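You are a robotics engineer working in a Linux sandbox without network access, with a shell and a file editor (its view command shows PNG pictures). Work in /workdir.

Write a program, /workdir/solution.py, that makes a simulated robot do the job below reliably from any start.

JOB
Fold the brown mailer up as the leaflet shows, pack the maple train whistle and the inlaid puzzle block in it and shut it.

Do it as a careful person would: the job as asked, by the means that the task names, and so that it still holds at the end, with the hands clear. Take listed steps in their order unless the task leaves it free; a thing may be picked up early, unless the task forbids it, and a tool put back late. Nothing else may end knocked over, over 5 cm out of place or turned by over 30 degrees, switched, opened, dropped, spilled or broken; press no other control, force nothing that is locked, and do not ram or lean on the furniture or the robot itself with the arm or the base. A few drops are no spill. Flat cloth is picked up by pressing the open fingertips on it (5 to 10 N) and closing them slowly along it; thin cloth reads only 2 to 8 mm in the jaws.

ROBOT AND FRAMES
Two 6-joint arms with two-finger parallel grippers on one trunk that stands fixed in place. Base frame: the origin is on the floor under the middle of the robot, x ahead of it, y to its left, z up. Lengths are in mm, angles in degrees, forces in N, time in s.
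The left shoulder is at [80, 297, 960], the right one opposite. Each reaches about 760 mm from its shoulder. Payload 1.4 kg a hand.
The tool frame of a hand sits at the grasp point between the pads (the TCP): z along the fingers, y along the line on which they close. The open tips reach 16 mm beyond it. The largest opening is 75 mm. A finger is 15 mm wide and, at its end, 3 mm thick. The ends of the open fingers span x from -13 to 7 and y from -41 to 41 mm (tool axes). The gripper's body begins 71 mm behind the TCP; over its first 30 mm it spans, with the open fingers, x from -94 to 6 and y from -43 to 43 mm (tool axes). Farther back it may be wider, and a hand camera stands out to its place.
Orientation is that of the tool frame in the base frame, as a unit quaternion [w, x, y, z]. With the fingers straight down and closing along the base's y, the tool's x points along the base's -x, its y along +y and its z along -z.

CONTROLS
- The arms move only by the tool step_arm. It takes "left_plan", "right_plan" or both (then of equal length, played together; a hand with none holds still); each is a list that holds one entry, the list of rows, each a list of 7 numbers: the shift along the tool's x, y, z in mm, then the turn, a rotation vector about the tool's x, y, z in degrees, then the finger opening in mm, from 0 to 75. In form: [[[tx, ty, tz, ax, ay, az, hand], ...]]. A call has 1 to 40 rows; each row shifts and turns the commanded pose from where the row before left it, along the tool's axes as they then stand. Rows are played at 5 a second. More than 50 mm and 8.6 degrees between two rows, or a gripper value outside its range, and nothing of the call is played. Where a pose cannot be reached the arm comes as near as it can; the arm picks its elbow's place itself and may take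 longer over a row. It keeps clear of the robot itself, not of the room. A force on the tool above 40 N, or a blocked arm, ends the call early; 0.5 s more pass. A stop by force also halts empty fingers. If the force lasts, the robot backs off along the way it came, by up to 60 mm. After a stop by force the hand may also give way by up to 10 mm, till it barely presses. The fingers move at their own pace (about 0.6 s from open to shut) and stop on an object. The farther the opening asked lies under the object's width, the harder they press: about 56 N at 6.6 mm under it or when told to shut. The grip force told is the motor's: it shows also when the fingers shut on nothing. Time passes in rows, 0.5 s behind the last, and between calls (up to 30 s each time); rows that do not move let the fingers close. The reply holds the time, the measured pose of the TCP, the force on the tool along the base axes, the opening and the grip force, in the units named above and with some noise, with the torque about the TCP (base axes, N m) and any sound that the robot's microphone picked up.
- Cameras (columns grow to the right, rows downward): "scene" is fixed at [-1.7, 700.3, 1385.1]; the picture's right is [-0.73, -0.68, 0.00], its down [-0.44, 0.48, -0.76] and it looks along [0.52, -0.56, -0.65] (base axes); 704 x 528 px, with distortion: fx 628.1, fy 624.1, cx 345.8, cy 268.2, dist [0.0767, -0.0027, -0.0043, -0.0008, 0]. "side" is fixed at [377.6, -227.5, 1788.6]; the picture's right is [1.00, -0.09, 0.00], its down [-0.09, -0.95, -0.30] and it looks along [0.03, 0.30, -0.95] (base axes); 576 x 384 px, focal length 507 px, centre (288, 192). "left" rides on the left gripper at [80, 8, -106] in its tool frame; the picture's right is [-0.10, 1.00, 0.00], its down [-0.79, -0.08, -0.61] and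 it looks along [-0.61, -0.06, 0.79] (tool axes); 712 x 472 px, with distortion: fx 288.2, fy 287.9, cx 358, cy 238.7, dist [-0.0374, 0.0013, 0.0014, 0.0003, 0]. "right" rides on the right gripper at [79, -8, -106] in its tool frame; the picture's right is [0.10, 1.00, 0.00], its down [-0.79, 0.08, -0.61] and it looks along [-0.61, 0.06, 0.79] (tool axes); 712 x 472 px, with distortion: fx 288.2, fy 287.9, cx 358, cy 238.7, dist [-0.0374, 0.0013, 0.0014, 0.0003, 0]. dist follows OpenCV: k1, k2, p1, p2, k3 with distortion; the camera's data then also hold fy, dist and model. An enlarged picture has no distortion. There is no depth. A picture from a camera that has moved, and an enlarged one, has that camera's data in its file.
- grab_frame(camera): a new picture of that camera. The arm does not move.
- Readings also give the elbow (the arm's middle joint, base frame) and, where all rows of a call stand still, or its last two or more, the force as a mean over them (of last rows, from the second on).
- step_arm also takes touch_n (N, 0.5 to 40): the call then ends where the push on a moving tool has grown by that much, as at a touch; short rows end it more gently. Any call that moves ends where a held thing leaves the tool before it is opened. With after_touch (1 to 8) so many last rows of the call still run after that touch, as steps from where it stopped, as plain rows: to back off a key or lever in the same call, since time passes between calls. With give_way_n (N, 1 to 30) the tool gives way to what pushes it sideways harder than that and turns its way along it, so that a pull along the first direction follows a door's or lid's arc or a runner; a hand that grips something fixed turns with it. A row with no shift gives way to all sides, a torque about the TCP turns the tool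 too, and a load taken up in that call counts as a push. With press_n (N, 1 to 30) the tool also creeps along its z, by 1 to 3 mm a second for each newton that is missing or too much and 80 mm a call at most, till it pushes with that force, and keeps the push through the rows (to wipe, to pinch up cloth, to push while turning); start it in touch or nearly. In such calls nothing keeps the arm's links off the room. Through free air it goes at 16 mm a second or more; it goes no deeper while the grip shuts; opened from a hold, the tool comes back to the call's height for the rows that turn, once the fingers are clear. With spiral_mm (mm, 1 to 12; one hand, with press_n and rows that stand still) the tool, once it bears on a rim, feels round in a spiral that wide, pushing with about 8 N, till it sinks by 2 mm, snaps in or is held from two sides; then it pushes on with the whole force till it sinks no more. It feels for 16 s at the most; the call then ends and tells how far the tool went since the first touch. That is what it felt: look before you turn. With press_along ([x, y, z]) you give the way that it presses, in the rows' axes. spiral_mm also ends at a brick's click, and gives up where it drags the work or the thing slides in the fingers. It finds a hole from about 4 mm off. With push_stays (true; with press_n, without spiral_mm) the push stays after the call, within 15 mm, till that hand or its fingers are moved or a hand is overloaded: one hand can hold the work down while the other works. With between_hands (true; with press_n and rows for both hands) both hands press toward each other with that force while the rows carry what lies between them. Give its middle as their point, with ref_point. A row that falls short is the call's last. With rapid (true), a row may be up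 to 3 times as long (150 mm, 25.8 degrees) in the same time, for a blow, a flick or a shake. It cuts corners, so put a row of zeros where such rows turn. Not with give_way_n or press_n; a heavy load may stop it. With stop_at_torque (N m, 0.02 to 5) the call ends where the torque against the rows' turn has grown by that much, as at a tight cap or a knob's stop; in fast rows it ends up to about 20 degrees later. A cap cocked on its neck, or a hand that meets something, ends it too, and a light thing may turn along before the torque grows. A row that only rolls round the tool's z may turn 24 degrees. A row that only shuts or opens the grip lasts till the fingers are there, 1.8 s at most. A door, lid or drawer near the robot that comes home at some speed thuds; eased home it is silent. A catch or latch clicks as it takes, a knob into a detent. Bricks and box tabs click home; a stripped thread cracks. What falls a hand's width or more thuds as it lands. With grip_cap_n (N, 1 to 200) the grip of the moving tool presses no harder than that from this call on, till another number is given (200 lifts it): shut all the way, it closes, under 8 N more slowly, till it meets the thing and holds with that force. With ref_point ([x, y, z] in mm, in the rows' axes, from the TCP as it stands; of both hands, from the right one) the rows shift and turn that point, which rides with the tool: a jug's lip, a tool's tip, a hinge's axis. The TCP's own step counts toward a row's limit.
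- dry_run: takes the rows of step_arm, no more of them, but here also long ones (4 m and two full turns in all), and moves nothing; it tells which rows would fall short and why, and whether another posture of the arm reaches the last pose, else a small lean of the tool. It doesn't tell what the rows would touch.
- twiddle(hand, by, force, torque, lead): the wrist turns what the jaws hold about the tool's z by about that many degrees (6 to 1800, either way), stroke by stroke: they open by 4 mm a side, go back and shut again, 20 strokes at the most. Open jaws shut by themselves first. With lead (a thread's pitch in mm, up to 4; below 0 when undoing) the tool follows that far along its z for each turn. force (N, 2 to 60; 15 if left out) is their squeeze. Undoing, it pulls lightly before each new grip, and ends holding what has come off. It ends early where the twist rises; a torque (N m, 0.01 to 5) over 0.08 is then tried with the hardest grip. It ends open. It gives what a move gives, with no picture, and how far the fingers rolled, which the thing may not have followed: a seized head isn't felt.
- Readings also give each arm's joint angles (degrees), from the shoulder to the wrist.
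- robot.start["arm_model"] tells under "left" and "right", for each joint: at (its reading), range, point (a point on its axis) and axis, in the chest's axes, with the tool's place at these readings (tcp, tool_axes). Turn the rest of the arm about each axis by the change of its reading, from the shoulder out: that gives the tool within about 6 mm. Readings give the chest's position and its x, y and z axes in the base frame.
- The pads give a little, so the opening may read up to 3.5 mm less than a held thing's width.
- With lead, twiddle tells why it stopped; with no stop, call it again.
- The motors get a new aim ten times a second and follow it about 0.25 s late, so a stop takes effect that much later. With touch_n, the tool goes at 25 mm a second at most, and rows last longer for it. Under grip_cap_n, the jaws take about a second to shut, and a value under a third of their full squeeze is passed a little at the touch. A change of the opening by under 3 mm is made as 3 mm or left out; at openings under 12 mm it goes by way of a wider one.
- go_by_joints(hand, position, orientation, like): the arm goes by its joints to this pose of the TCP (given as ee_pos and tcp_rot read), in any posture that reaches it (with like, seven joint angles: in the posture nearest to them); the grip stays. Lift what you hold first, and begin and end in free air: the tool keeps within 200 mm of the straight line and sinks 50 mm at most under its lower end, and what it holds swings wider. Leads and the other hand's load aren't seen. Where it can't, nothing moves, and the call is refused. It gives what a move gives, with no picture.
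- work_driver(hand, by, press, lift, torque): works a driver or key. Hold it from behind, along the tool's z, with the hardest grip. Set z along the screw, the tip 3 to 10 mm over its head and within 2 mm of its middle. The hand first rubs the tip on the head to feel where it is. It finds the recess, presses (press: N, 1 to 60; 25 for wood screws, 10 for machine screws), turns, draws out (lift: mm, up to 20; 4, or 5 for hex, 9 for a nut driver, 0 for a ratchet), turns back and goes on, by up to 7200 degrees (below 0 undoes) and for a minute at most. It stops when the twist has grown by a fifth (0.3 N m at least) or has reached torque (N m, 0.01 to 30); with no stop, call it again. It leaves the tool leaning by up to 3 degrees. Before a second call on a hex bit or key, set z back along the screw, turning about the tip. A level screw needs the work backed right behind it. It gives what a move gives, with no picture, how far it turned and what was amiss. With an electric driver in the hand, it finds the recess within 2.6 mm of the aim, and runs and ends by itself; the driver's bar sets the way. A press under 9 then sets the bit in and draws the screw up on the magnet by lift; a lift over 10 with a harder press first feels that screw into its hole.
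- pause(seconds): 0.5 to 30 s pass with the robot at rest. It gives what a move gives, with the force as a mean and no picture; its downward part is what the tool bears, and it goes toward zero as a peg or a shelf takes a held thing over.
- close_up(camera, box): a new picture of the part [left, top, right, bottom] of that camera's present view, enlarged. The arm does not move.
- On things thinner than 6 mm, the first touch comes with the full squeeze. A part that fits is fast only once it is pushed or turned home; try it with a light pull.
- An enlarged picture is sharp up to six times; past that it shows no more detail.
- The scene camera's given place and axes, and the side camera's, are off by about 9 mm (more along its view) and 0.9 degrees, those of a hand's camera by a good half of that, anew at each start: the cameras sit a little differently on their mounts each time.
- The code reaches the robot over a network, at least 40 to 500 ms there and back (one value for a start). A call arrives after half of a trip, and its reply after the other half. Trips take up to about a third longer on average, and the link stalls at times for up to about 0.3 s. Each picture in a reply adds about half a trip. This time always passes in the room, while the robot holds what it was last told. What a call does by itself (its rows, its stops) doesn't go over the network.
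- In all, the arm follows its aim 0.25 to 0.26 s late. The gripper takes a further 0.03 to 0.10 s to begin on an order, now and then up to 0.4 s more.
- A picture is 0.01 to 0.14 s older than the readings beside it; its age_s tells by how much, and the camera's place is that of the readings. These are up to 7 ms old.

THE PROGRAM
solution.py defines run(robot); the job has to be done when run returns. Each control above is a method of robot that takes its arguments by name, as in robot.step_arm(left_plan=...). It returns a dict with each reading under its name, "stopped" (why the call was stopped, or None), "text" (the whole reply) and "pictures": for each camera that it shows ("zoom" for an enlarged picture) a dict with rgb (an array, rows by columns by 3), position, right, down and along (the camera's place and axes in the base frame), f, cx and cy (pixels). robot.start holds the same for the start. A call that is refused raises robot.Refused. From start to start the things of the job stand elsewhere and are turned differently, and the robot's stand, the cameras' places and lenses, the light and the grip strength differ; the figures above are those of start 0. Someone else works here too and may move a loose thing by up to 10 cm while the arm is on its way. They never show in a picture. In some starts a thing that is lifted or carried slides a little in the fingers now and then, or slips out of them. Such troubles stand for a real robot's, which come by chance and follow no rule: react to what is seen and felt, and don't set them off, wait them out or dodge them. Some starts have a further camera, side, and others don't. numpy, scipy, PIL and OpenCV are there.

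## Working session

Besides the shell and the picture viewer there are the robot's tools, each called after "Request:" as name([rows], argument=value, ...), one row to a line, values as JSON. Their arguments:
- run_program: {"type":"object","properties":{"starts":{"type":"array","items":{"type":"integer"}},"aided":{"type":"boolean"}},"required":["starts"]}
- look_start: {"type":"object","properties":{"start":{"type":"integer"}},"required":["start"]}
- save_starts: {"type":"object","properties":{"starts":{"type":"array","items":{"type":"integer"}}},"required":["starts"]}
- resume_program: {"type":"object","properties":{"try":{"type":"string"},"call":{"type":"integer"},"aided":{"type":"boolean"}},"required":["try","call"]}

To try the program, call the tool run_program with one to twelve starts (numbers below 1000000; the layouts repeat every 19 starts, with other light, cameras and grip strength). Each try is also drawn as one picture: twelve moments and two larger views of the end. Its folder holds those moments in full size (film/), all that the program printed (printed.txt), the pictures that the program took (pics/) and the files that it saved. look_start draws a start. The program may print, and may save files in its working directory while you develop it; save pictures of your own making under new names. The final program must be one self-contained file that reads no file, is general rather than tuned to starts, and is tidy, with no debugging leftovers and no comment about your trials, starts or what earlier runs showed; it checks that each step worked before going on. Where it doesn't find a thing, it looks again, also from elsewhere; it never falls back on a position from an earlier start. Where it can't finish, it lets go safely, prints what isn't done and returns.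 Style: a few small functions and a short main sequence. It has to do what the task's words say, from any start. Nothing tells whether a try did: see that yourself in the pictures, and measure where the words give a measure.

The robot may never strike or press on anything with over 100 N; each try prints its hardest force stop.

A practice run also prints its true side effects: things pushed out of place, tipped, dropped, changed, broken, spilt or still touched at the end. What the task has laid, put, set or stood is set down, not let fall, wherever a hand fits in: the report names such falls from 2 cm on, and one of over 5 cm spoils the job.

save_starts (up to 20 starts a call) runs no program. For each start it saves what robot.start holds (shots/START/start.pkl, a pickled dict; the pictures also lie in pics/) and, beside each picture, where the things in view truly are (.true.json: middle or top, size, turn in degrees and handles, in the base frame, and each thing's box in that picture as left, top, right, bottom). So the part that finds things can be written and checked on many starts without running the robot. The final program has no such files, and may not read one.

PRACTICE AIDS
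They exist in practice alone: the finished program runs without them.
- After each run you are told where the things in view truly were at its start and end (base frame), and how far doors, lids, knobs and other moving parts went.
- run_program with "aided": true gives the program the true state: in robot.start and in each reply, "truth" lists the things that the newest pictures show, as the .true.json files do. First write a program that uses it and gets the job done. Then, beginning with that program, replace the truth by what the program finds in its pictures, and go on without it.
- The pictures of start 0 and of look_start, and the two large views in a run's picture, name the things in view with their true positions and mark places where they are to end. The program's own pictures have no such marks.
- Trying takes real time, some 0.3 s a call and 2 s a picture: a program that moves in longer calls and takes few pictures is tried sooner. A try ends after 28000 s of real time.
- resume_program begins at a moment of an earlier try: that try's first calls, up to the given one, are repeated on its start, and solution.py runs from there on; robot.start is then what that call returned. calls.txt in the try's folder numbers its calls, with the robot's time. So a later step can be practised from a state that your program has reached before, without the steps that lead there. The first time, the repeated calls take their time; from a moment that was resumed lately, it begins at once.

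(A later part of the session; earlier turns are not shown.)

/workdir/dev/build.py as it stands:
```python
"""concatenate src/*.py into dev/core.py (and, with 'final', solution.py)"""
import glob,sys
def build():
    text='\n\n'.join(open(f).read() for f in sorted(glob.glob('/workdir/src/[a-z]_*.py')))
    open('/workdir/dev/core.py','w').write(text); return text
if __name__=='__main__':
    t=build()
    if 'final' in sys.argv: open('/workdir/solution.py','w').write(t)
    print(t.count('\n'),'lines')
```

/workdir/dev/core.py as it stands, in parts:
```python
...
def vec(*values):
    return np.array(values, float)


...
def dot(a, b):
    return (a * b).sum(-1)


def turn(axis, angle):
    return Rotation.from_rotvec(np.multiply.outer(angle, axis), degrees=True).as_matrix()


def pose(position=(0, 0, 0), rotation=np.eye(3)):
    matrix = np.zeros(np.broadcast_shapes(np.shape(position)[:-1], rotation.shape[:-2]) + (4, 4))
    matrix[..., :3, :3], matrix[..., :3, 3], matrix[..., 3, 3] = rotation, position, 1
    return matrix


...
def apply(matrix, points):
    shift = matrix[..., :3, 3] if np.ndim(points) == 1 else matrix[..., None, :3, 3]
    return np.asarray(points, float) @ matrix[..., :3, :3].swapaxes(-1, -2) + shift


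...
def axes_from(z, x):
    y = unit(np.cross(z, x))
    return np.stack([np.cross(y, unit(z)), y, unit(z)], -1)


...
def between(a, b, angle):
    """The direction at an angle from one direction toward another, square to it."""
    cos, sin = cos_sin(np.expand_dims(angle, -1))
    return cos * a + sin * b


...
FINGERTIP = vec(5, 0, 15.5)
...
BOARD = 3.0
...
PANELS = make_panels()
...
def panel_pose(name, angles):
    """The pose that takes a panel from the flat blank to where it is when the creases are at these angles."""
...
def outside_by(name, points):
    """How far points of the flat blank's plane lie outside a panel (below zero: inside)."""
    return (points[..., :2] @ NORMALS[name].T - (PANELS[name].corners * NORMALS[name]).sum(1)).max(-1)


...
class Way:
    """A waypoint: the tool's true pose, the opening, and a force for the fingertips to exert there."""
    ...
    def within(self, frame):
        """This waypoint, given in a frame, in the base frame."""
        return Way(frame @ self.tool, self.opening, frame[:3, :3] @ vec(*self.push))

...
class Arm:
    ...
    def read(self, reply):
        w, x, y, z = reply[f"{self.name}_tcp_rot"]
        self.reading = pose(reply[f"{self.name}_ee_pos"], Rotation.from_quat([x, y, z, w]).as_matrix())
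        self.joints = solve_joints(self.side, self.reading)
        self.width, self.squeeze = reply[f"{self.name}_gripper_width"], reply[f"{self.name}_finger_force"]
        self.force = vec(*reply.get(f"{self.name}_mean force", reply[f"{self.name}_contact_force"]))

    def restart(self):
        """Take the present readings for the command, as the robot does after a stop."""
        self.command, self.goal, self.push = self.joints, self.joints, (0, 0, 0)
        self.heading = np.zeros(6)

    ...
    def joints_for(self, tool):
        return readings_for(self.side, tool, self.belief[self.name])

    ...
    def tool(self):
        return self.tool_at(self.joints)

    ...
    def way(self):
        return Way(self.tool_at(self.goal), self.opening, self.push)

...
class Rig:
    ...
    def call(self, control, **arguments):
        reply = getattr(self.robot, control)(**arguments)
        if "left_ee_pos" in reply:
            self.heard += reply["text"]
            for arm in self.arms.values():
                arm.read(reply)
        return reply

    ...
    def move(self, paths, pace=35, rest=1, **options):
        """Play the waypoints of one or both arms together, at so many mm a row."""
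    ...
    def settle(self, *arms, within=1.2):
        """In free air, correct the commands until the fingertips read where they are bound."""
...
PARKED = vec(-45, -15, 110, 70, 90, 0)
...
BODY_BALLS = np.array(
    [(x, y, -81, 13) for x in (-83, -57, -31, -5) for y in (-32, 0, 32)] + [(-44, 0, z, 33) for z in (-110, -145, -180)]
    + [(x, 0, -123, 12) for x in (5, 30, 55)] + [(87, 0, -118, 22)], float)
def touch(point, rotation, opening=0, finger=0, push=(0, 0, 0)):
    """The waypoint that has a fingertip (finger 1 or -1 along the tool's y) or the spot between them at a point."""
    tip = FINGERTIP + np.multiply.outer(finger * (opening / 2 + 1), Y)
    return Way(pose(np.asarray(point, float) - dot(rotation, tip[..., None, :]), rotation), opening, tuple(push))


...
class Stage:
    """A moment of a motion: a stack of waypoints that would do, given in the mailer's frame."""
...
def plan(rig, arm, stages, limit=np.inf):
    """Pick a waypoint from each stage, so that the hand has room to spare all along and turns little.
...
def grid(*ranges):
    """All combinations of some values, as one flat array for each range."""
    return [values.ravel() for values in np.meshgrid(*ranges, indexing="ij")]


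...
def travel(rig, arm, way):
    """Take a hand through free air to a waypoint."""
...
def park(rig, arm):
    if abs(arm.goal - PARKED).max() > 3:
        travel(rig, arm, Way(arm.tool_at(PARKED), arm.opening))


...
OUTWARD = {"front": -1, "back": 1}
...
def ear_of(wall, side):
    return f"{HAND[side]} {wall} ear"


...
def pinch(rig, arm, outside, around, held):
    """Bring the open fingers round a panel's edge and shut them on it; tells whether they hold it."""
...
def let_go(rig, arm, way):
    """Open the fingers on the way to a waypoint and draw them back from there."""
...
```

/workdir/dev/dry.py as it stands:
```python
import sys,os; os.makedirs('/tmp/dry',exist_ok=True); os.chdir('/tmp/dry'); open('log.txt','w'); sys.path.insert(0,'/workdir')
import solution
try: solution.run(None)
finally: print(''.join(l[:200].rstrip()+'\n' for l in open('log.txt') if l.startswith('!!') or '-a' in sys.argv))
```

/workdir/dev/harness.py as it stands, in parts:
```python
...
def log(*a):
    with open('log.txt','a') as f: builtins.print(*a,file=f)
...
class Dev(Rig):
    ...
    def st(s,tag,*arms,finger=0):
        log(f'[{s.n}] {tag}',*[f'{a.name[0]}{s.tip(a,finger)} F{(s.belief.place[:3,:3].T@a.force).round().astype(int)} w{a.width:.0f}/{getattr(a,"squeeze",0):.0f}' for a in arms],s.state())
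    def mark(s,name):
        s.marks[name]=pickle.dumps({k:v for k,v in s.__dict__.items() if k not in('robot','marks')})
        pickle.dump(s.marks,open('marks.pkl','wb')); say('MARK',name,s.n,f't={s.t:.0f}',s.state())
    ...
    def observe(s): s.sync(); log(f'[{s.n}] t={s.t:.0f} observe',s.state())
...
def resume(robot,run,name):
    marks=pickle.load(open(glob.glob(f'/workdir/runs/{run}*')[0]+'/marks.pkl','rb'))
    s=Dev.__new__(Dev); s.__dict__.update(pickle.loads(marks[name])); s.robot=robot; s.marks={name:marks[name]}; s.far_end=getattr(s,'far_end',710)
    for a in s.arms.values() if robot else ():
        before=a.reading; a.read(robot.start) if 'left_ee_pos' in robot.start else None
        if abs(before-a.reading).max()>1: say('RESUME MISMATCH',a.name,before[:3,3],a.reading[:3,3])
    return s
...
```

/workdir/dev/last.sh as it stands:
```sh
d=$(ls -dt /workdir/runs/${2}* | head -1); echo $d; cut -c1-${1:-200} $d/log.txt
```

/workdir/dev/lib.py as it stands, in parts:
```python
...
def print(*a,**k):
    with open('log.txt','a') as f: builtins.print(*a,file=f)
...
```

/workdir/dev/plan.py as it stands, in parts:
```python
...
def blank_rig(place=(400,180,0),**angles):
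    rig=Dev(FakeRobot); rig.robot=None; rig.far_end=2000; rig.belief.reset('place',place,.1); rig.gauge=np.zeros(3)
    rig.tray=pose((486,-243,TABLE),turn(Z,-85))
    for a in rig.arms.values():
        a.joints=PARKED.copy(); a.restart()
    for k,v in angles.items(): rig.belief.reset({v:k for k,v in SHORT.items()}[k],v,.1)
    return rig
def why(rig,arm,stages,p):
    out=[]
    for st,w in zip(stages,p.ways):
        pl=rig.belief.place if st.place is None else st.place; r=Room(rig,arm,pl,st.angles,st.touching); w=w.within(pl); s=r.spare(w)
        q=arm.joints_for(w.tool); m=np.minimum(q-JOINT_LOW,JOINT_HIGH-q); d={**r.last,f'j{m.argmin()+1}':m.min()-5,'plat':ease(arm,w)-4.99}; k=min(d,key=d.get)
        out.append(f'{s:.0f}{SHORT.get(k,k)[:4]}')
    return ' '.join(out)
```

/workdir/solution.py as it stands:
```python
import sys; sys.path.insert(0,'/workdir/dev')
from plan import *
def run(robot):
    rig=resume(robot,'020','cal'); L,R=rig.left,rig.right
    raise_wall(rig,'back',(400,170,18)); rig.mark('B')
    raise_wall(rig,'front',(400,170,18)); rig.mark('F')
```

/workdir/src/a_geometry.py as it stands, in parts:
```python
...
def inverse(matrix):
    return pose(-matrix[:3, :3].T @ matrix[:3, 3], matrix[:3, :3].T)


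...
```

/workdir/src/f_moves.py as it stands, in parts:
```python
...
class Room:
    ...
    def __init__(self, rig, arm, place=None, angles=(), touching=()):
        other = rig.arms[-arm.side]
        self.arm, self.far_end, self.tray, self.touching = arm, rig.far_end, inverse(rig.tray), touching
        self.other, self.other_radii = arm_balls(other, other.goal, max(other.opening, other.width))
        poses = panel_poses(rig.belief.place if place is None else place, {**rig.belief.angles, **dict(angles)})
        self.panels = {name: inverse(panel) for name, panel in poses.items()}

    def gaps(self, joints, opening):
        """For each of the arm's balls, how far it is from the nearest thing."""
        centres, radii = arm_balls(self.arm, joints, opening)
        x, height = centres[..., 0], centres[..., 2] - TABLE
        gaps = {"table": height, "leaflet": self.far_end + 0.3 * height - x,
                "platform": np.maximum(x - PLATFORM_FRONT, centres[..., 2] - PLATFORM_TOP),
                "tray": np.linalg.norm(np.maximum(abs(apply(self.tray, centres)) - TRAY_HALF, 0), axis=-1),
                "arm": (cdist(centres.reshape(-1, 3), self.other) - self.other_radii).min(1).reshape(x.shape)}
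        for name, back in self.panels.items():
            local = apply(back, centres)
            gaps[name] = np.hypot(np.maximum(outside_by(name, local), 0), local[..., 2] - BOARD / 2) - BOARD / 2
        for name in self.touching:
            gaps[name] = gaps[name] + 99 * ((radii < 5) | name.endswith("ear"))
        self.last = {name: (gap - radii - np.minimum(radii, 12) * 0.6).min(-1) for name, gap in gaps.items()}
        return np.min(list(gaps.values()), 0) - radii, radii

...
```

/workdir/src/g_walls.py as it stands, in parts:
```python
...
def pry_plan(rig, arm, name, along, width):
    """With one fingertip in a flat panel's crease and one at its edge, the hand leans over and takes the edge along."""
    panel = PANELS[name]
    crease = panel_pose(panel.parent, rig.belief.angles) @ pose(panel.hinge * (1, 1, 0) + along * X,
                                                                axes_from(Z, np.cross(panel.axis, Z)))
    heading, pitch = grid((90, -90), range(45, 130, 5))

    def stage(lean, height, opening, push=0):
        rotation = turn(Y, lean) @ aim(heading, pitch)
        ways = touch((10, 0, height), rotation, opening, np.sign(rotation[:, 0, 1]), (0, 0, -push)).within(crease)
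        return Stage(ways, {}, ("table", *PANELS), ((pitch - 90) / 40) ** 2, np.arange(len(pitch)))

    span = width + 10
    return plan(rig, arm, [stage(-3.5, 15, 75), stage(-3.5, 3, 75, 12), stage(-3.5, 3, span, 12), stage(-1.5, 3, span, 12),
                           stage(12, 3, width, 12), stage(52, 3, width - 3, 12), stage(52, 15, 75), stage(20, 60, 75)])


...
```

```bash
cd /workdir; cat > src/h_sides.py <<'E'
# ---------------------------------------------------------------- ears and side walls

STYLUS = np.array([(x, y, z) for z, back, half in ((16, -4, 2.3), (0, -18, 4.5), (-13, -30, 7))
                   for x in (back, 8) for y in (-half, half)])


def hold_plan(rig, arm):
    """Pinch the front wall from above, near the arm's own end and leaning away from the other."""
    lean, flip, along = grid(range(-10, 56, 5), (1, -1), (40, 50, 60))
    fingers = -between(-X, arm.side * Y, lean)
    grasps = pose(np.column_stack([0 * along - 112, arm.side * along, 0 * along + BOARD / 2]),
                  axes_from(fingers, flip[:, None] * np.cross(Z, fingers)))
    around, upright = (panel_pose("front", {"front": angle}) @ grasps for angle in (rig.belief["front"], 90))
    crowding = np.exp(-(arm.side * apply(around, BODY_BALLS[:, :3])[..., 1] - BODY_BALLS[:, 3]).min(1) / 25)
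    families = np.arange(len(lean))
    return plan(rig, arm, [Stage(Way(around @ pose(-40 * Z), 32), {}, ("front",), 0, families),
                           Stage(Way(around, 32), {}, ("front",), crowding, families),
                           Stage(Way(upright, 0, (0, 0, -4)), {"front": 90}, ("front",), 0, families)])


def hold(rig, arm):
    found = hold_plan(rig, arm)
    log("hold", found.picks, np.round(found.spares), found.cost)
    return pinch(rig, arm, *(way.within(rig.belief.place) for way in found.ways))


def stylus_stage(name, angles, spot, outward, tilts, slants, back=0, push=1.5):
    """The shut fingers' tip on the underside of a panel, at a spot of the flat blank.

    The hand is tilted off the panel's face, and slanted from a direction along it toward the panel's far edge."""
    tilt, slant, roll = grid(tilts, slants, range(-180, 180, 15))
    far = np.cross(PANELS[name].axis, Z)
    fingers = -between(between(outward, -far, slant), -Z, tilt)
    rotation = axes_from(fingers, Z) @ turn(Z, roll)
    proud = dot(rotation[:, None, 2], STYLUS - FINGERTIP).max(1)
    ways = touch(vec(*spot, 0) - proud[:, None] * Z - back * fingers, rotation, push=push * Z)
    return Stage(ways.within(panel_pose(name, angles)), angles, (name,), (proud / 8) ** 2)


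def ear_plan(rig, arm, wall, side):
    ear, angles = ear_of(wall, side), rig.belief.angles

    def stage(bend, **more):
        return stylus_stage(ear, {**angles, ear: bend}, (OUTWARD[wall] * 87, side * 133), OUTWARD[wall] * X,
                            (5, 15, 30, 45), (-20, 0, 20, 40, 55), **more)

    start = angles[ear] - 18
    return plan(rig, arm, [stage(start, back=55, push=0), stage(start, push=0),
                           *map(stage, np.linspace(start + 25, 152, 7)), stage(75, push=0), stage(70, back=55, push=0)])


def fold_ear(rig, arm, wall, side):
    found = ear_plan(rig, arm, wall, side)
    log("ear", wall, side, np.round(found.spares), found.cost)
    above, *ways, loose, clear = (way.within(rig.belief.place) for way in found.ways)
    travel(rig, arm, above)
    rig.settle(arm)
    rig.move({arm: ways[:5]}, pace=12)
    rig.st("half", arm)
    rig.move({arm: ways[5:]}, pace=12)
    rig.call("pause", seconds=20)
    rig.st("swept", arm)
    rig.move({arm: [*ways[-2:-4:-1], loose, clear]}, pace=15)
    rig.st("clear", arm)
E
cat > dev/t18.py <<'E'
from plan import *
import core
def spy(f,*a):
    keep=core.plan; got=[]
    def p(rig,arm,st,**k): r=keep(rig,arm,st,**k); got.append((st,r)); return r
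    core.plan=p; r=f(*a); core.plan=keep; st=got[-1][0]
    return r,f'c{r.cost:.0f} '+why(a[0],r.arm,st,r)
def put(rig,arm,way): arm.joints=arm.joints_for(way.within(rig.belief.place).tool); arm.restart(); arm.opening=arm.width=way.opening
def parkit(arm): arm.joints=PARKED.copy(); arm.restart()
if __name__=='__main__':
  for pl in [(422,194,16),(380,170,0),(380,170,18),(380,270,0),(380,270,18),(350,200,10)]:
    for side in (1,-1):
        rig=blank_rig(pl,F=82,B=77); W,H=rig.arms[side],rig.arms[-side]
        h,t=spy(hold_plan,rig,H); put(rig,H,h.ways[-1]); print(pl,side,'hold',t,h.ways[-1].tool[:3,2],end=' ')
        for wall in OUTWARD: print('|',wall,spy(ear_plan,rig,W,wall,side)[1],end=' ')
        print()
E
cd dev; python3 build.py; python3 t18.py
```

```text
1057 lines
(422, 194, 16) 1 hold c1 18Rf 14F 2F [ 0.   0.6 -0.8] | front c6 4j6 4j3 9j3 16j3 26j3 29LO 16LW 12F 6F 29LO 35j3 | back c27 -7j4 -3j4 8LW 10tabl 25LI 16LI 14LI 22LI 15B 14LI 38j5 
(422, 194, 16) -1 hold c1 18Lf 14F 2F [ 0.  -0.6 -0.8] | front c5 5plat 20j6 23RO 18F 13F 19F 19F 14F 10F 21RW 33j3 | back c24402 -21j3 -40tabl -21j3 9j3 19RW 27RW 18RW 11RW 9RW 30j6 36j6 
(380, 170, 0) 1 hold c1 18Rf 14F 2F [ 0.   0.6 -0.8] | front c4 3plat 13j3 16j3 20j6 9j6 20j6 13LW 18lid 12F 13LW 7j4 | back c35 -8j4 -5LW 3LW 17LW 22LW 29LW 20LW 16LW 10LW 21LI 35j4 
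(380, 170, 0) -1 hold c1 18Lf 14F 2F [ 0.  -0.6 -0.8] | front c6 9plat 8plat 23RO 22F 25F 21j6 16j6 15j6 9Rb 15j6 15j6 | back c2375 -21j3 -21j3 11j3 22j5 11tabl 25RW 12RW 11RW 4j6 15j6 21j6 
(380, 170, 18) 1 hold c1 18Rf 14F 2F [ 0.   0.6 -0.8] | front c10 16plat 11F 5j3 6j3 9j3 10j6 29floo 16LW 17F 26j3 18plat | back c6 0j4 5LW 9LW 7j4 7LW 8LW 20LI 16LW 10LW 21LI 38j3 
(380, 170, 18) -1 hold c1 13j3 12j3 2F [ 0.  -0.6 -0.8] | front c5 2j6 4j6 5j6 17j6 26RO 25j6 14F 12F 6F 29RO 36F | back c24277 -21j3 -74tabl -21j6 10tabl 12j6 19j6 20RI 16RW 10RW 21RI 35j6 
(380, 270, 0) 1 hold c1 18Rf 14F 2F [ 0.   0.6 -0.8] | front c4 18plat 13plat 19j3 24LO 19F 19F 18F 22F 6F 25LO 16j4 | back c38 -9tuck -7j4 -4LW 14LW 16LW 17LW 29B 24B 9LW 31LO 51j4 
(380, 270, 0) -1 hold c2 6j6 10j6 6F [ 0.  -0.3 -0.9] | front c6 9plat 8plat 23RO 22F 25F 26RI 23F 19F 9Rb 11j6 11j6 | back c6279 -21j3 -26tabl 19j3 26RO 29RO 25RW 12RW 4j6 1RW 9j6 16j6 
(380, 270, 18) 1 hold c1 18Rf 14F 2F [ 0.   0.6 -0.8] | front c10 12j3 8j3 5j3 9j3 13plat 19plat 12plat 16plat 12F 21LW 36F | back c13 -0j4 -1j4 8LW 10LW 22LI 13LI 11LI 19LI 13LI 11LI 38j4 
(380, 270, 18) -1 hold c1 17j6 14F 2F [ 0.  -0.6 -0.8] | front c6 23plat 10tabl 12tabl 20tabl 15tabl 16F 20F 14j3 9j3 28RW 43F | back c19376 -21j3 -29tabl -21j3 1j3 19RW 27RW 18RW 11RW 9RW 24j6 29j6 
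(350, 200, 10) 1 hold c1 18Rf 14F 2F [ 0.   0.6 -0.8] | front c12 5j6 2plat 8plat 12j3 15j3 17j6 15j6 14j6 6F 25LO 14plat | back c6 1j4 2j4 7LW 4LW 7LW 8LW 20LI 16LW 10LW 21LI 39j5 
(350, 200, 10) -1 hold c1 15j3 11j3 2F [ 0.  -0.6 -0.8] | front c6 5plat 19plat 14tabl 15tabl 27RO 16F 20F 20F 10F 21RW 36F | back c7656 -21j3 -26tabl 12j3 26RO 29RO 24RI 28j6 12j6 9RW 18j6 23j6 
```

```bash
cd /workdir; python3 - <<'E'
s=open('src/f_moves.py').read()
s=s.replace('''        self.panels = {name: inverse(panel) for name, panel in poses.items()}
''','''        self.panels = {name: inverse(panel) for name, panel in poses.items() if name not in touching}
''')
s=s.replace('''        for name in self.touching:
            gaps[name] = gaps[name] + 99 * ((radii < 5) | name.endswith("ear"))
''','''        if "table" in self.touching:
            gaps["table"] = height + 99 * (radii < 5)
''')
open('src/f_moves.py','w').write(s)
s=open('src/g_walls.py').read()
s=s.replace('''    heading, pitch = grid((90, -90), range(45, 130, 5))
''','''    flat = [other for other in PANELS if panel_pose(other, rig.belief.angles)[2, 2] > 0.94]
    heading, pitch = grid((90, -90), range(45, 130, 5))
''').replace('("table", *PANELS)','("table", name, *flat)')
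open('src/g_walls.py','w').write(s)
s=open('src/h_sides.py').read()
a=s.index('STYLUS ='); b=s.index('def hold_plan')
s=s[:a]+'''# Points on the edges of the shut fingers.
STYLUS = np.array([(x, y * np.interp(z, (-60, -13, 0, 16), (26, 7, 4.5, 2.3)), z) for z in range(16, -70, -4)
                   for x in np.linspace(np.interp(z, (-52, -40, 16), (-90, -58, -4)), 8, 4) for y in (-1, 1)])


'''+s[b:]
s=s.replace('''    proud = dot(rotation[:, None, 2], STYLUS - FINGERTIP).max(1)
''','''    points = vec(*spot, 0) + (STYLUS - FINGERTIP) @ rotation.swapaxes(1, 2)
    proud = np.where(outside_by(name, points) < 0, points[..., 2], 0).max(1)
''').replace("(proud / 8) ** 2","(proud / 10) ** 2")
s=s.replace('''(OUTWARD[wall] * 87, side * 133), OUTWARD[wall] * X,
                            (5, 15, 30, 45), (-20, 0, 20, 40, 55), **more)''','''(OUTWARD[wall] * 87, side * 133), OUTWARD[wall] * X,
                            (-30, -15, 0, 15, 30, 45), (-20, 0, 20, 35, 50), **more)''')
open('src/h_sides.py','w').write(s)
E
cd dev; python3 build.py; python3 t18.py | sed 's/hold.*\] | front/front/'
```

```text
1060 lines
(422, 194, 16) 1 front c4 4j6 5j3 9j3 16j3 26j3 27F 23F 23j6 7arm 18j6 16j6 | back c5 9j4 13tabl 21tabl 19tabl 22LW 25LI 20LI 16LW 10LW 23LI 41j5 
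(422, 194, 16) -1 front c4 5plat 20j6 23RO 18F 13F 19F 19F 18F 8F 21RW 33j3 | back c18 2j3 -6j6 4j3 5j3 14j3 17j6 18j6 15j6 10RW 22j6 25j3 
(380, 170, 0) 1 front c3 13plat 18j3 19j3 14j3 20j6 21F 22F 18F 8F 15j6 13j6 | back c5 12j4 5LW 14j4 16j4 22LW 25LI 20LI 16LW 10LW 23LI 31j4 
(380, 170, 0) -1 front c5 20plat 14plat 21F 17F 22F 26F 28F 24F 13Rb 12j6 10j6 | back c5 26j3 15tabl 23RO 25RO 22tabl 20RI 15j6 7RW 4j6 15j6 21j6 
(380, 170, 18) 1 front c7 2j6 3plat 14plat 22plat 24LO 15LI 10LI 18LI 13LI 14LI 31j4 | back c4 8j4 6tabl 6LW 15LW 26LO 20LI 14LI 18j6 10j6 18LI 40j3 
(380, 170, 18) -1 front c4 9j6 7j6 13j6 20tabl 25RO 20RI 25F 12F 12F 23Rb 37j4 | back c9 16j3 8tabl 15j3 18RW 22RW 19j6 20RI 16RW 10RW 23RI 36j6 
(380, 270, 0) 1 front c3 10plat 15j3 22j3 25LO 26LO 21F 22F 18F 8F 29LO 20j4 | back c7 -1j4 5LW 4LW 18LW 22LW 25LI 20LI 16LW 10LW 23LI 11j4 
(380, 270, 0) -1 front c5 20plat 14plat 21F 17F 22F 26F 23F 19F 9Rb 12j6 12j6 | back c6 15j3 2tabl 14tabl 20tabl 22tabl 19j6 6j6 4j6 1RW 9j6 16j6 
(380, 270, 18) 1 front c5 4j6 7F 15plat 15j3 22j3 24F 22F 18F 8F 17j6 14j6 | back c5 17j4 5LW 18j4 19tabl 22LW 25LI 20LI 16LW 10LW 23LI 32j4 
(380, 270, 18) -1 front c5 22plat 20plat 12tabl 20tabl 15tabl 16F 20F 14j3 8F 6j3 19j3 | back c48 8j3 -9tabl 1RW 8RW 18RW 28RW 28j3 15j3 14j3 24j3 20j3 
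(350, 200, 10) 1 front c6 13j3 7F 13j3 8j3 14j3 20j3 22F 18F 6j6 13j6 11j6 | back c4 2j4 4j4 5j4 15LW 26LO 19LI 11LI 19LI 13LI 17LI 39j4 
(350, 200, 10) -1 front c5 20plat 6plat 20plat 17F 22F 25j6 21j6 21j6 13Rb 22j6 22j6 | back c5 10j3 7RW 16j3 12RW 22RW 16j6 9j6 12j6 9RW 21j6 27j6 
```

```bash
cd /workdir; cat > solution.py <<'E'
import sys; sys.path.insert(0,'/workdir/dev')
from plan import *
def run(robot):
    rig=resume(robot,'039','F'); L,R=rig.left,rig.right
    for side in (1,-1):
        W,H=rig.arms[side],rig.arms[-side]
        rig.observe(); hold(rig,H)
        for wall in OUTWARD:
            rig.observe(); fold_ear(rig,W,wall,side)
        if side==1:
            park(rig,W); let_go(rig,H,H.way); park(rig,H)
    rig.mark('ears')
E
python3 dev/dry.py
```

```text
MARK ears 185 t=471 F=85 B=77 Lf=-14 Lb=-4 RT=1 Rf=-4 Rb=-1 | [422. 194.  16.] z741 t0
!! reach 181 (-16, 0, 'right', [27.0, 90.0, 14.0, 80.0, 37.0, -13.0])
```

Request:
resume_program(try="039_start9", call=150, aided=true)

```text
start 9: the program ran to its end; ended at 681 s after 52 calls; force stops 0; side effects: toy mailer front is still touched; picture: runs/040_start9/film.png
truly, at the start (base frame, mm): brown mailer middle [409.0, 166.0, 741.0], turned -82.0 degrees; maple train whistle middle [441.0, -247.0, 752.0], turned -82.0 degrees; brown mailer inside top [413.0, 167.0, 743.0], turned -82.0 degrees; inlaid puzzle block middle [528.0, -239.0, 752.0], turned -89.0 degrees; brown mailer front wall middle [322.0, 154.0, 741.0], turned to 0.0 degrees (shut 90.0, open 0.0); brown mailer right front ear middle [340.0, 34.0, 741.0], turned to -0.0 degrees (shut 90.0, open 0.0); brown mailer left front ear middle [305.0, 274.0, 741.0], turned to -0.0 degrees (shut 90.0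, open 0.0); brown mailer right outer wall middle [427.0, 40.0, 741.0], turned to -0.0 degrees (shut 90.0, open 0.0); brown mailer right wall top middle [432.0, 7.0, 741.0], turned to 0.0 degrees (shut 90.0, open 0.0); brown mailer left outer wall middle [390.0, 293.0, 741.0], turned to -0.0 degrees (shut 90.0, open 0.0); brown mailer back wall middle [497.0, 179.0, 741.0], turned to -0.0 degrees (shut 90.0, open 0.0); brown mailer right inner wall middle [437.0, -25.0, 741.0], turned to 0.0 degrees (shut 90.0, open 0.0); brown mailer left wall top middle [386.0, 326.0, 741.0], turned to 0.0 degrees (shut 90.0, open 0.0); brown mailer right back ear middle [513.0, 59.0, 741.0], turned to 0.0 degrees (shut 90.0, open 0.0); brown mailer left inner wall middle [381.0, 357.0, 741.0], turned to 0.0 degrees (shut 90.0, open 0.0); brown mailer left back ear middle [478.0, 299.0, 741.0], turned to 0.0 degrees (shut 90.0, open 0.0)
truly, at the end (base frame, mm): brown mailer middle [423.0, 189.0, 741.0], turned -76.0 degrees; maple train whistle middle [441.0, -247.0, 752.0], turned -82.0 degrees; brown mailer inside top [427.0, 190.0, 743.0], turned -76.0 degrees; inlaid puzzle block middle [528.0, -239.0, 752.0], turned -89.0 degrees; brown mailer front wall middle [366.0, 174.0, 771.0], turned to 90.2 degrees (shut 90.0, open 0.0); brown mailer right outer wall middle [454.0, 65.0, 742.0], turned to 0.0 degrees (shut 90.0, open 0.0); brown mailer right wall top middle [463.0, 33.0, 742.0], turned to 0.1 degrees (shut 90.0, open 0.0); brown mailer right front ear middle [415.0, 83.0, 770.0], turned to 78.6 degrees (shut 90.0, open 0.0); brown mailer left front ear middle [368.0, 272.0, 770.0], turned to 90.9 degrees (shut 90.0, open 0.0); brown mailer right inner wall middle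 [470.0, 1.0, 742.0], turned to -0.1 degrees (shut 90.0, open 0.0); brown mailer right back ear middle [520.0, 88.0, 768.0], turned to -0.8 degrees (shut 90.0, open 0.0); brown mailer left back ear middle [443.0, 291.0, 777.0], turned to 90.5 degrees (shut 90.0, open 0.0); brown mailer left outer wall middle [392.0, 313.0, 742.0], turned to 0.3 degrees (shut 90.0, open 0.0); brown mailer right lid wing middle [546.0, 108.0, 852.0], turned to 0.3 degrees (shut 90.0, open 0.0); brown mailer back wall middle [490.0, 206.0, 769.0], turned to 70.0 degrees (shut 90.0, open 0.0); brown mailer left wall top middle [384.0, 345.0, 742.0], turned to -0.0 degrees (shut 90.0, open 0.0)
truly, parts that move: brown mailer front wall turns from 90 (shut) to 0 (open) degrees: 0 at the start, -1.2 to 142.7 on the way, 90.2 at the end; brown mailer right front ear turns from 90 (shut) to 0 (open) degrees: -0 at the start, -16.5 to 149.1 on the way, 78.6 at the end; brown mailer left front ear turns from 90 (shut) to 0 (open) degrees: -0 at the start, -28.8 to 152.3 on the way, 90.9 at the end; brown mailer right outer wall turns from 90 (shut) to 0 (open) degrees: -0 at the start, -2.7 to 2.3 on the way, 0 at the end; brown mailer right wall top turns from 90 (shut) to 0 (open) degrees: 0 at the start, 0 to 3.7 on the way, 0.1 at the end; brown mailer left outer wall turns from 90 (shut) to 0 (open) degrees: -0 at the start, -0 to 1.2 on the way, 0.3 at the end; brown mailer back wall turns from 90 (shut) to 0 (open) degrees: -0 at the start, -0.5 to 142.3 on the way, 70 at the end; brown mailer right inner wall turns from 90 (shut) to 0 (open) degrees: 0 at the start, -0.1 to 0.9 on the way, -0.1 at the end
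MARK ears 202 t=681 F=90 B=70 Lf=91 Lb=90 Rf=79 Rb=-1 | [423. 189.  14.] z741 t0
```

```bash
cd /workdir; sh dev/last.sh 150
```

```text
/workdir/runs/040_start9
[150] t=471 observe F=85 B=77 Lf=-14 Lb=-4 RT=1 Rf=-4 Rb=-1 | [422. 194.  16.] z741 t0
hold [np.int64(76), np.int64(76), np.int64(76)] [16. 16.  7.] 0.2999759234026462
[155] around r[-61.5 -44.   42.8] F[-3 -2  1] w33/0 F=85 B=77 Lf=-14 Lb=-4 RT=1 RI=1 Rf=-4 Rb=-1 | [422. 194.  16.] z741 t0
[156] shut r[-61.6 -49.9  29.8] F[-3 -1  2] w2/53 F=92 B=76 Lf=-14 Lb=-4 RT=1 RI=1 Rf=-4 Rb=-1 | [419. 192.  15.] z741 t0
[156] t=486 observe F=92 B=76 Lf=-14 Lb=-4 RT=1 RI=1 Rf=-4 Rb=-1 | [419. 192.  15.] z741 t0
ear front 1 [ 1.  9. 12. 21. 21. 21. 11. 14. 13. 16. 31.] 4.806621575141411
[162] half l[-19.5 112.1  33.7] F[-2  1  1] w0/40 F=92 B=76 Lf=62 Lb=-4 RT=1 RI=1 Rf=-4 Rb=-1 | [427. 189.  14.] z742 t0
[164] swept l[-35.5  65.2  32. ] F[1 1 1] w0/41 F=92 B=76 Lf=152 Lb=-4 RT=1 RI=1 Rf=-4 Rb=-1 | [426. 189.  14.] z741 t0
[165] clear l[-14.2 145.9  76.3] F[-1  0 -1] w0/41 F=92 B=76 Lf=91 Lb=-4 RT=1 RI=1 Rf=-4 Rb=-1 | [426. 189.  14.] z741 t0
[165] t=526 observe F=92 B=76 Lf=91 Lb=-4 RT=1 RI=1 Rf=-4 Rb=-1 | [426. 189.  14.] z741 t0
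ear back 1 [12.  9. 17. 16. 20. 23. 19. 15. 10. 22. 41.] 5.025922080604351
[169] half l[ 32.4 108.   36. ] F[ 2  1 -1] w0/40 F=92 B=76 Lf=91 Lb=74 RT=1 RI=1 Rf=-4 Rb=-1 | [425. 189.  15.] z741 t0
[171] swept l[48.7 62.7 34.8] F[ 1  1 -1] w0/41 F=92 B=66 Lf=91 Lb=152 RT=1 RI=1 Rf=-3 Rb=-1 | [426. 189.  14.] z741 t0
[172] clear l[ 26.2 147.   76.6] F[ 0 -1 -2] w0/41 F=92 B=66 Lf=91 Lb=91 RT=1 RI=1 Rf=-3 Rb=-1 | [426. 189.  14.] z741 t0
[175] away r[-56.2 -74.7  69.1] F[2 2 0] w32/0 F=85 B=66 Lf=91 Lb=91 RT=1 RI=1 Rf=-3 Rb=-1 | [426. 189.  14.] z741 t0
[176] t=578 observe F=85 B=66 Lf=91 Lb=91 RT=1 RI=1 Rf=-3 Rb=-1 | [426. 189.  14.] z741 t0
hold [np.int64(78), np.int64(78), np.int64(78)] [16. 12. 13.] 0.23842505550555454
[182] around l[-61.2  28.5  47.8] F[0 1 2] w32/0 F=85 B=66 Lf=91 Lb=91 RT=1 RI=1 Rf=-3 Rb=-1 | [426. 189.  14.] z741 t0
[183] shut l[-61.7  32.2  42.4] F[-1  0  2] w2/54 F=90 B=67 Lf=91 Lb=91 RT=1 RI=1 Rf=-3 Rb=-1 | [424. 188.  14.] z742 t0
[183] t=593 observe F=90 B=67 Lf=91 Lb=91 RT=1 RI=1 Rf=-3 Rb=-1 | [424. 188.  14.] z742 t0
ear front -1 [10. 14. 19. 23. 24. 19. 17. 13.  5. 23. 37.] 3.905422551058958
[189] half r[ -19.3 -106.2   36.2] F[-3 -2  0] w0/41 F=90 B=67 Lf=91 Lb=91 RT=1 RI=1 Rf=78 Rb=-1 | [424. 189.  15.] z741 t0
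[191] swept r[-36.9 -61.6  30.1] F[ 2  0 -1] w0/41 F=90 B=67 Lf=91 Lb=91 RT=1 RI=1 Rf=149 Rb=-1 | [424. 189.  15.] z741 t0
[192] clear r[ -27.1 -139.2   80.8] F[ 3  2 -1] w0/41 F=90 B=67 Lf=91 Lb=91 RT=1 RI=1 Rf=89 Rb=-1 | [424. 189.  15.] z741 t0
[192] t=636 observe F=90 B=67 Lf=91 Lb=91 RT=1 RI=1 Rf=89 Rb=-1 | [424. 189.  15.] z741 t0
ear back -1 [-21. -23.   5.  20.  19.  16.   9.  11.   7.  20.  27.] 3257.932802068876
!! reach 198 (-16, 0, 'right', [26.0, 91.0, 14.0, 88.0, 36.0, -27.0])
[199] half r[ 15.1 -97.5   7.6] F[3 0 0] w0/41 F=89 B=69 Lf=91 Lb=91 Rf=89 Rb=-1 | [426. 189.  15.] z741 t0
[201] swept r[ 36.5 -55.9   6.9] F[3 1 3] w0/41 F=90 B=69 Lf=91 Lb=90 Rf=89 Rb=-1 | [427. 191.  15.] z741 t0
[202] clear r[  -3.3 -134.8   42.9] F[ 2  1 -1] w0/41 F=90 B=70 Lf=91 Lb=90 Rf=79 Rb=-1 | [423. 189.  14.] z741 t0
MARK ears 202 t=681 F=90 B=70 Lf=91 Lb=90 Rf=79 Rb=-1 | [423. 189.  14.] z741 t0
```

```bash
cd /workdir; ls; wc -l src/*.py dev/*.py
```

```text
dev
my
pics
runs
shots
solution.py
src
start0
    86 src/a_geometry.py
    73 src/b_arm.py
   104 src/c_mailer.py
   197 src/d_vision.py
   141 src/e_rig.py
   198 src/f_moves.py
   181 src/g_walls.py
    66 src/h_sides.py
     9 dev/build.py
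  1060 dev/core.py
     4 dev/dry.py
    54 dev/exp.py
    65 dev/geo.py
    19 dev/grid.py
   103 dev/harness.py
    14 dev/layouts.py
   145 dev/lib.py
   107 dev/model.py
    15 dev/mont.py
    45 dev/plan.py
     9 dev/t1.py
     4 dev/t10.py
    20 dev/t11.py
     6 dev/t12.py
    15 dev/t13.py
    21 dev/t14.py
    25 dev/t15.py
     8 dev/t16.py
    12 dev/t17.py
    16 dev/t18.py
    21 dev/t2.py
    31 dev/t3.py
    13 dev/t4.py
    24 dev/t5.py
    21 dev/t6.py
    13 dev/t7.py
    12 dev/t8.py
    16 dev/t9.py
    17 dev/top.py
    54 dev/vis0.py
  3044 total
```

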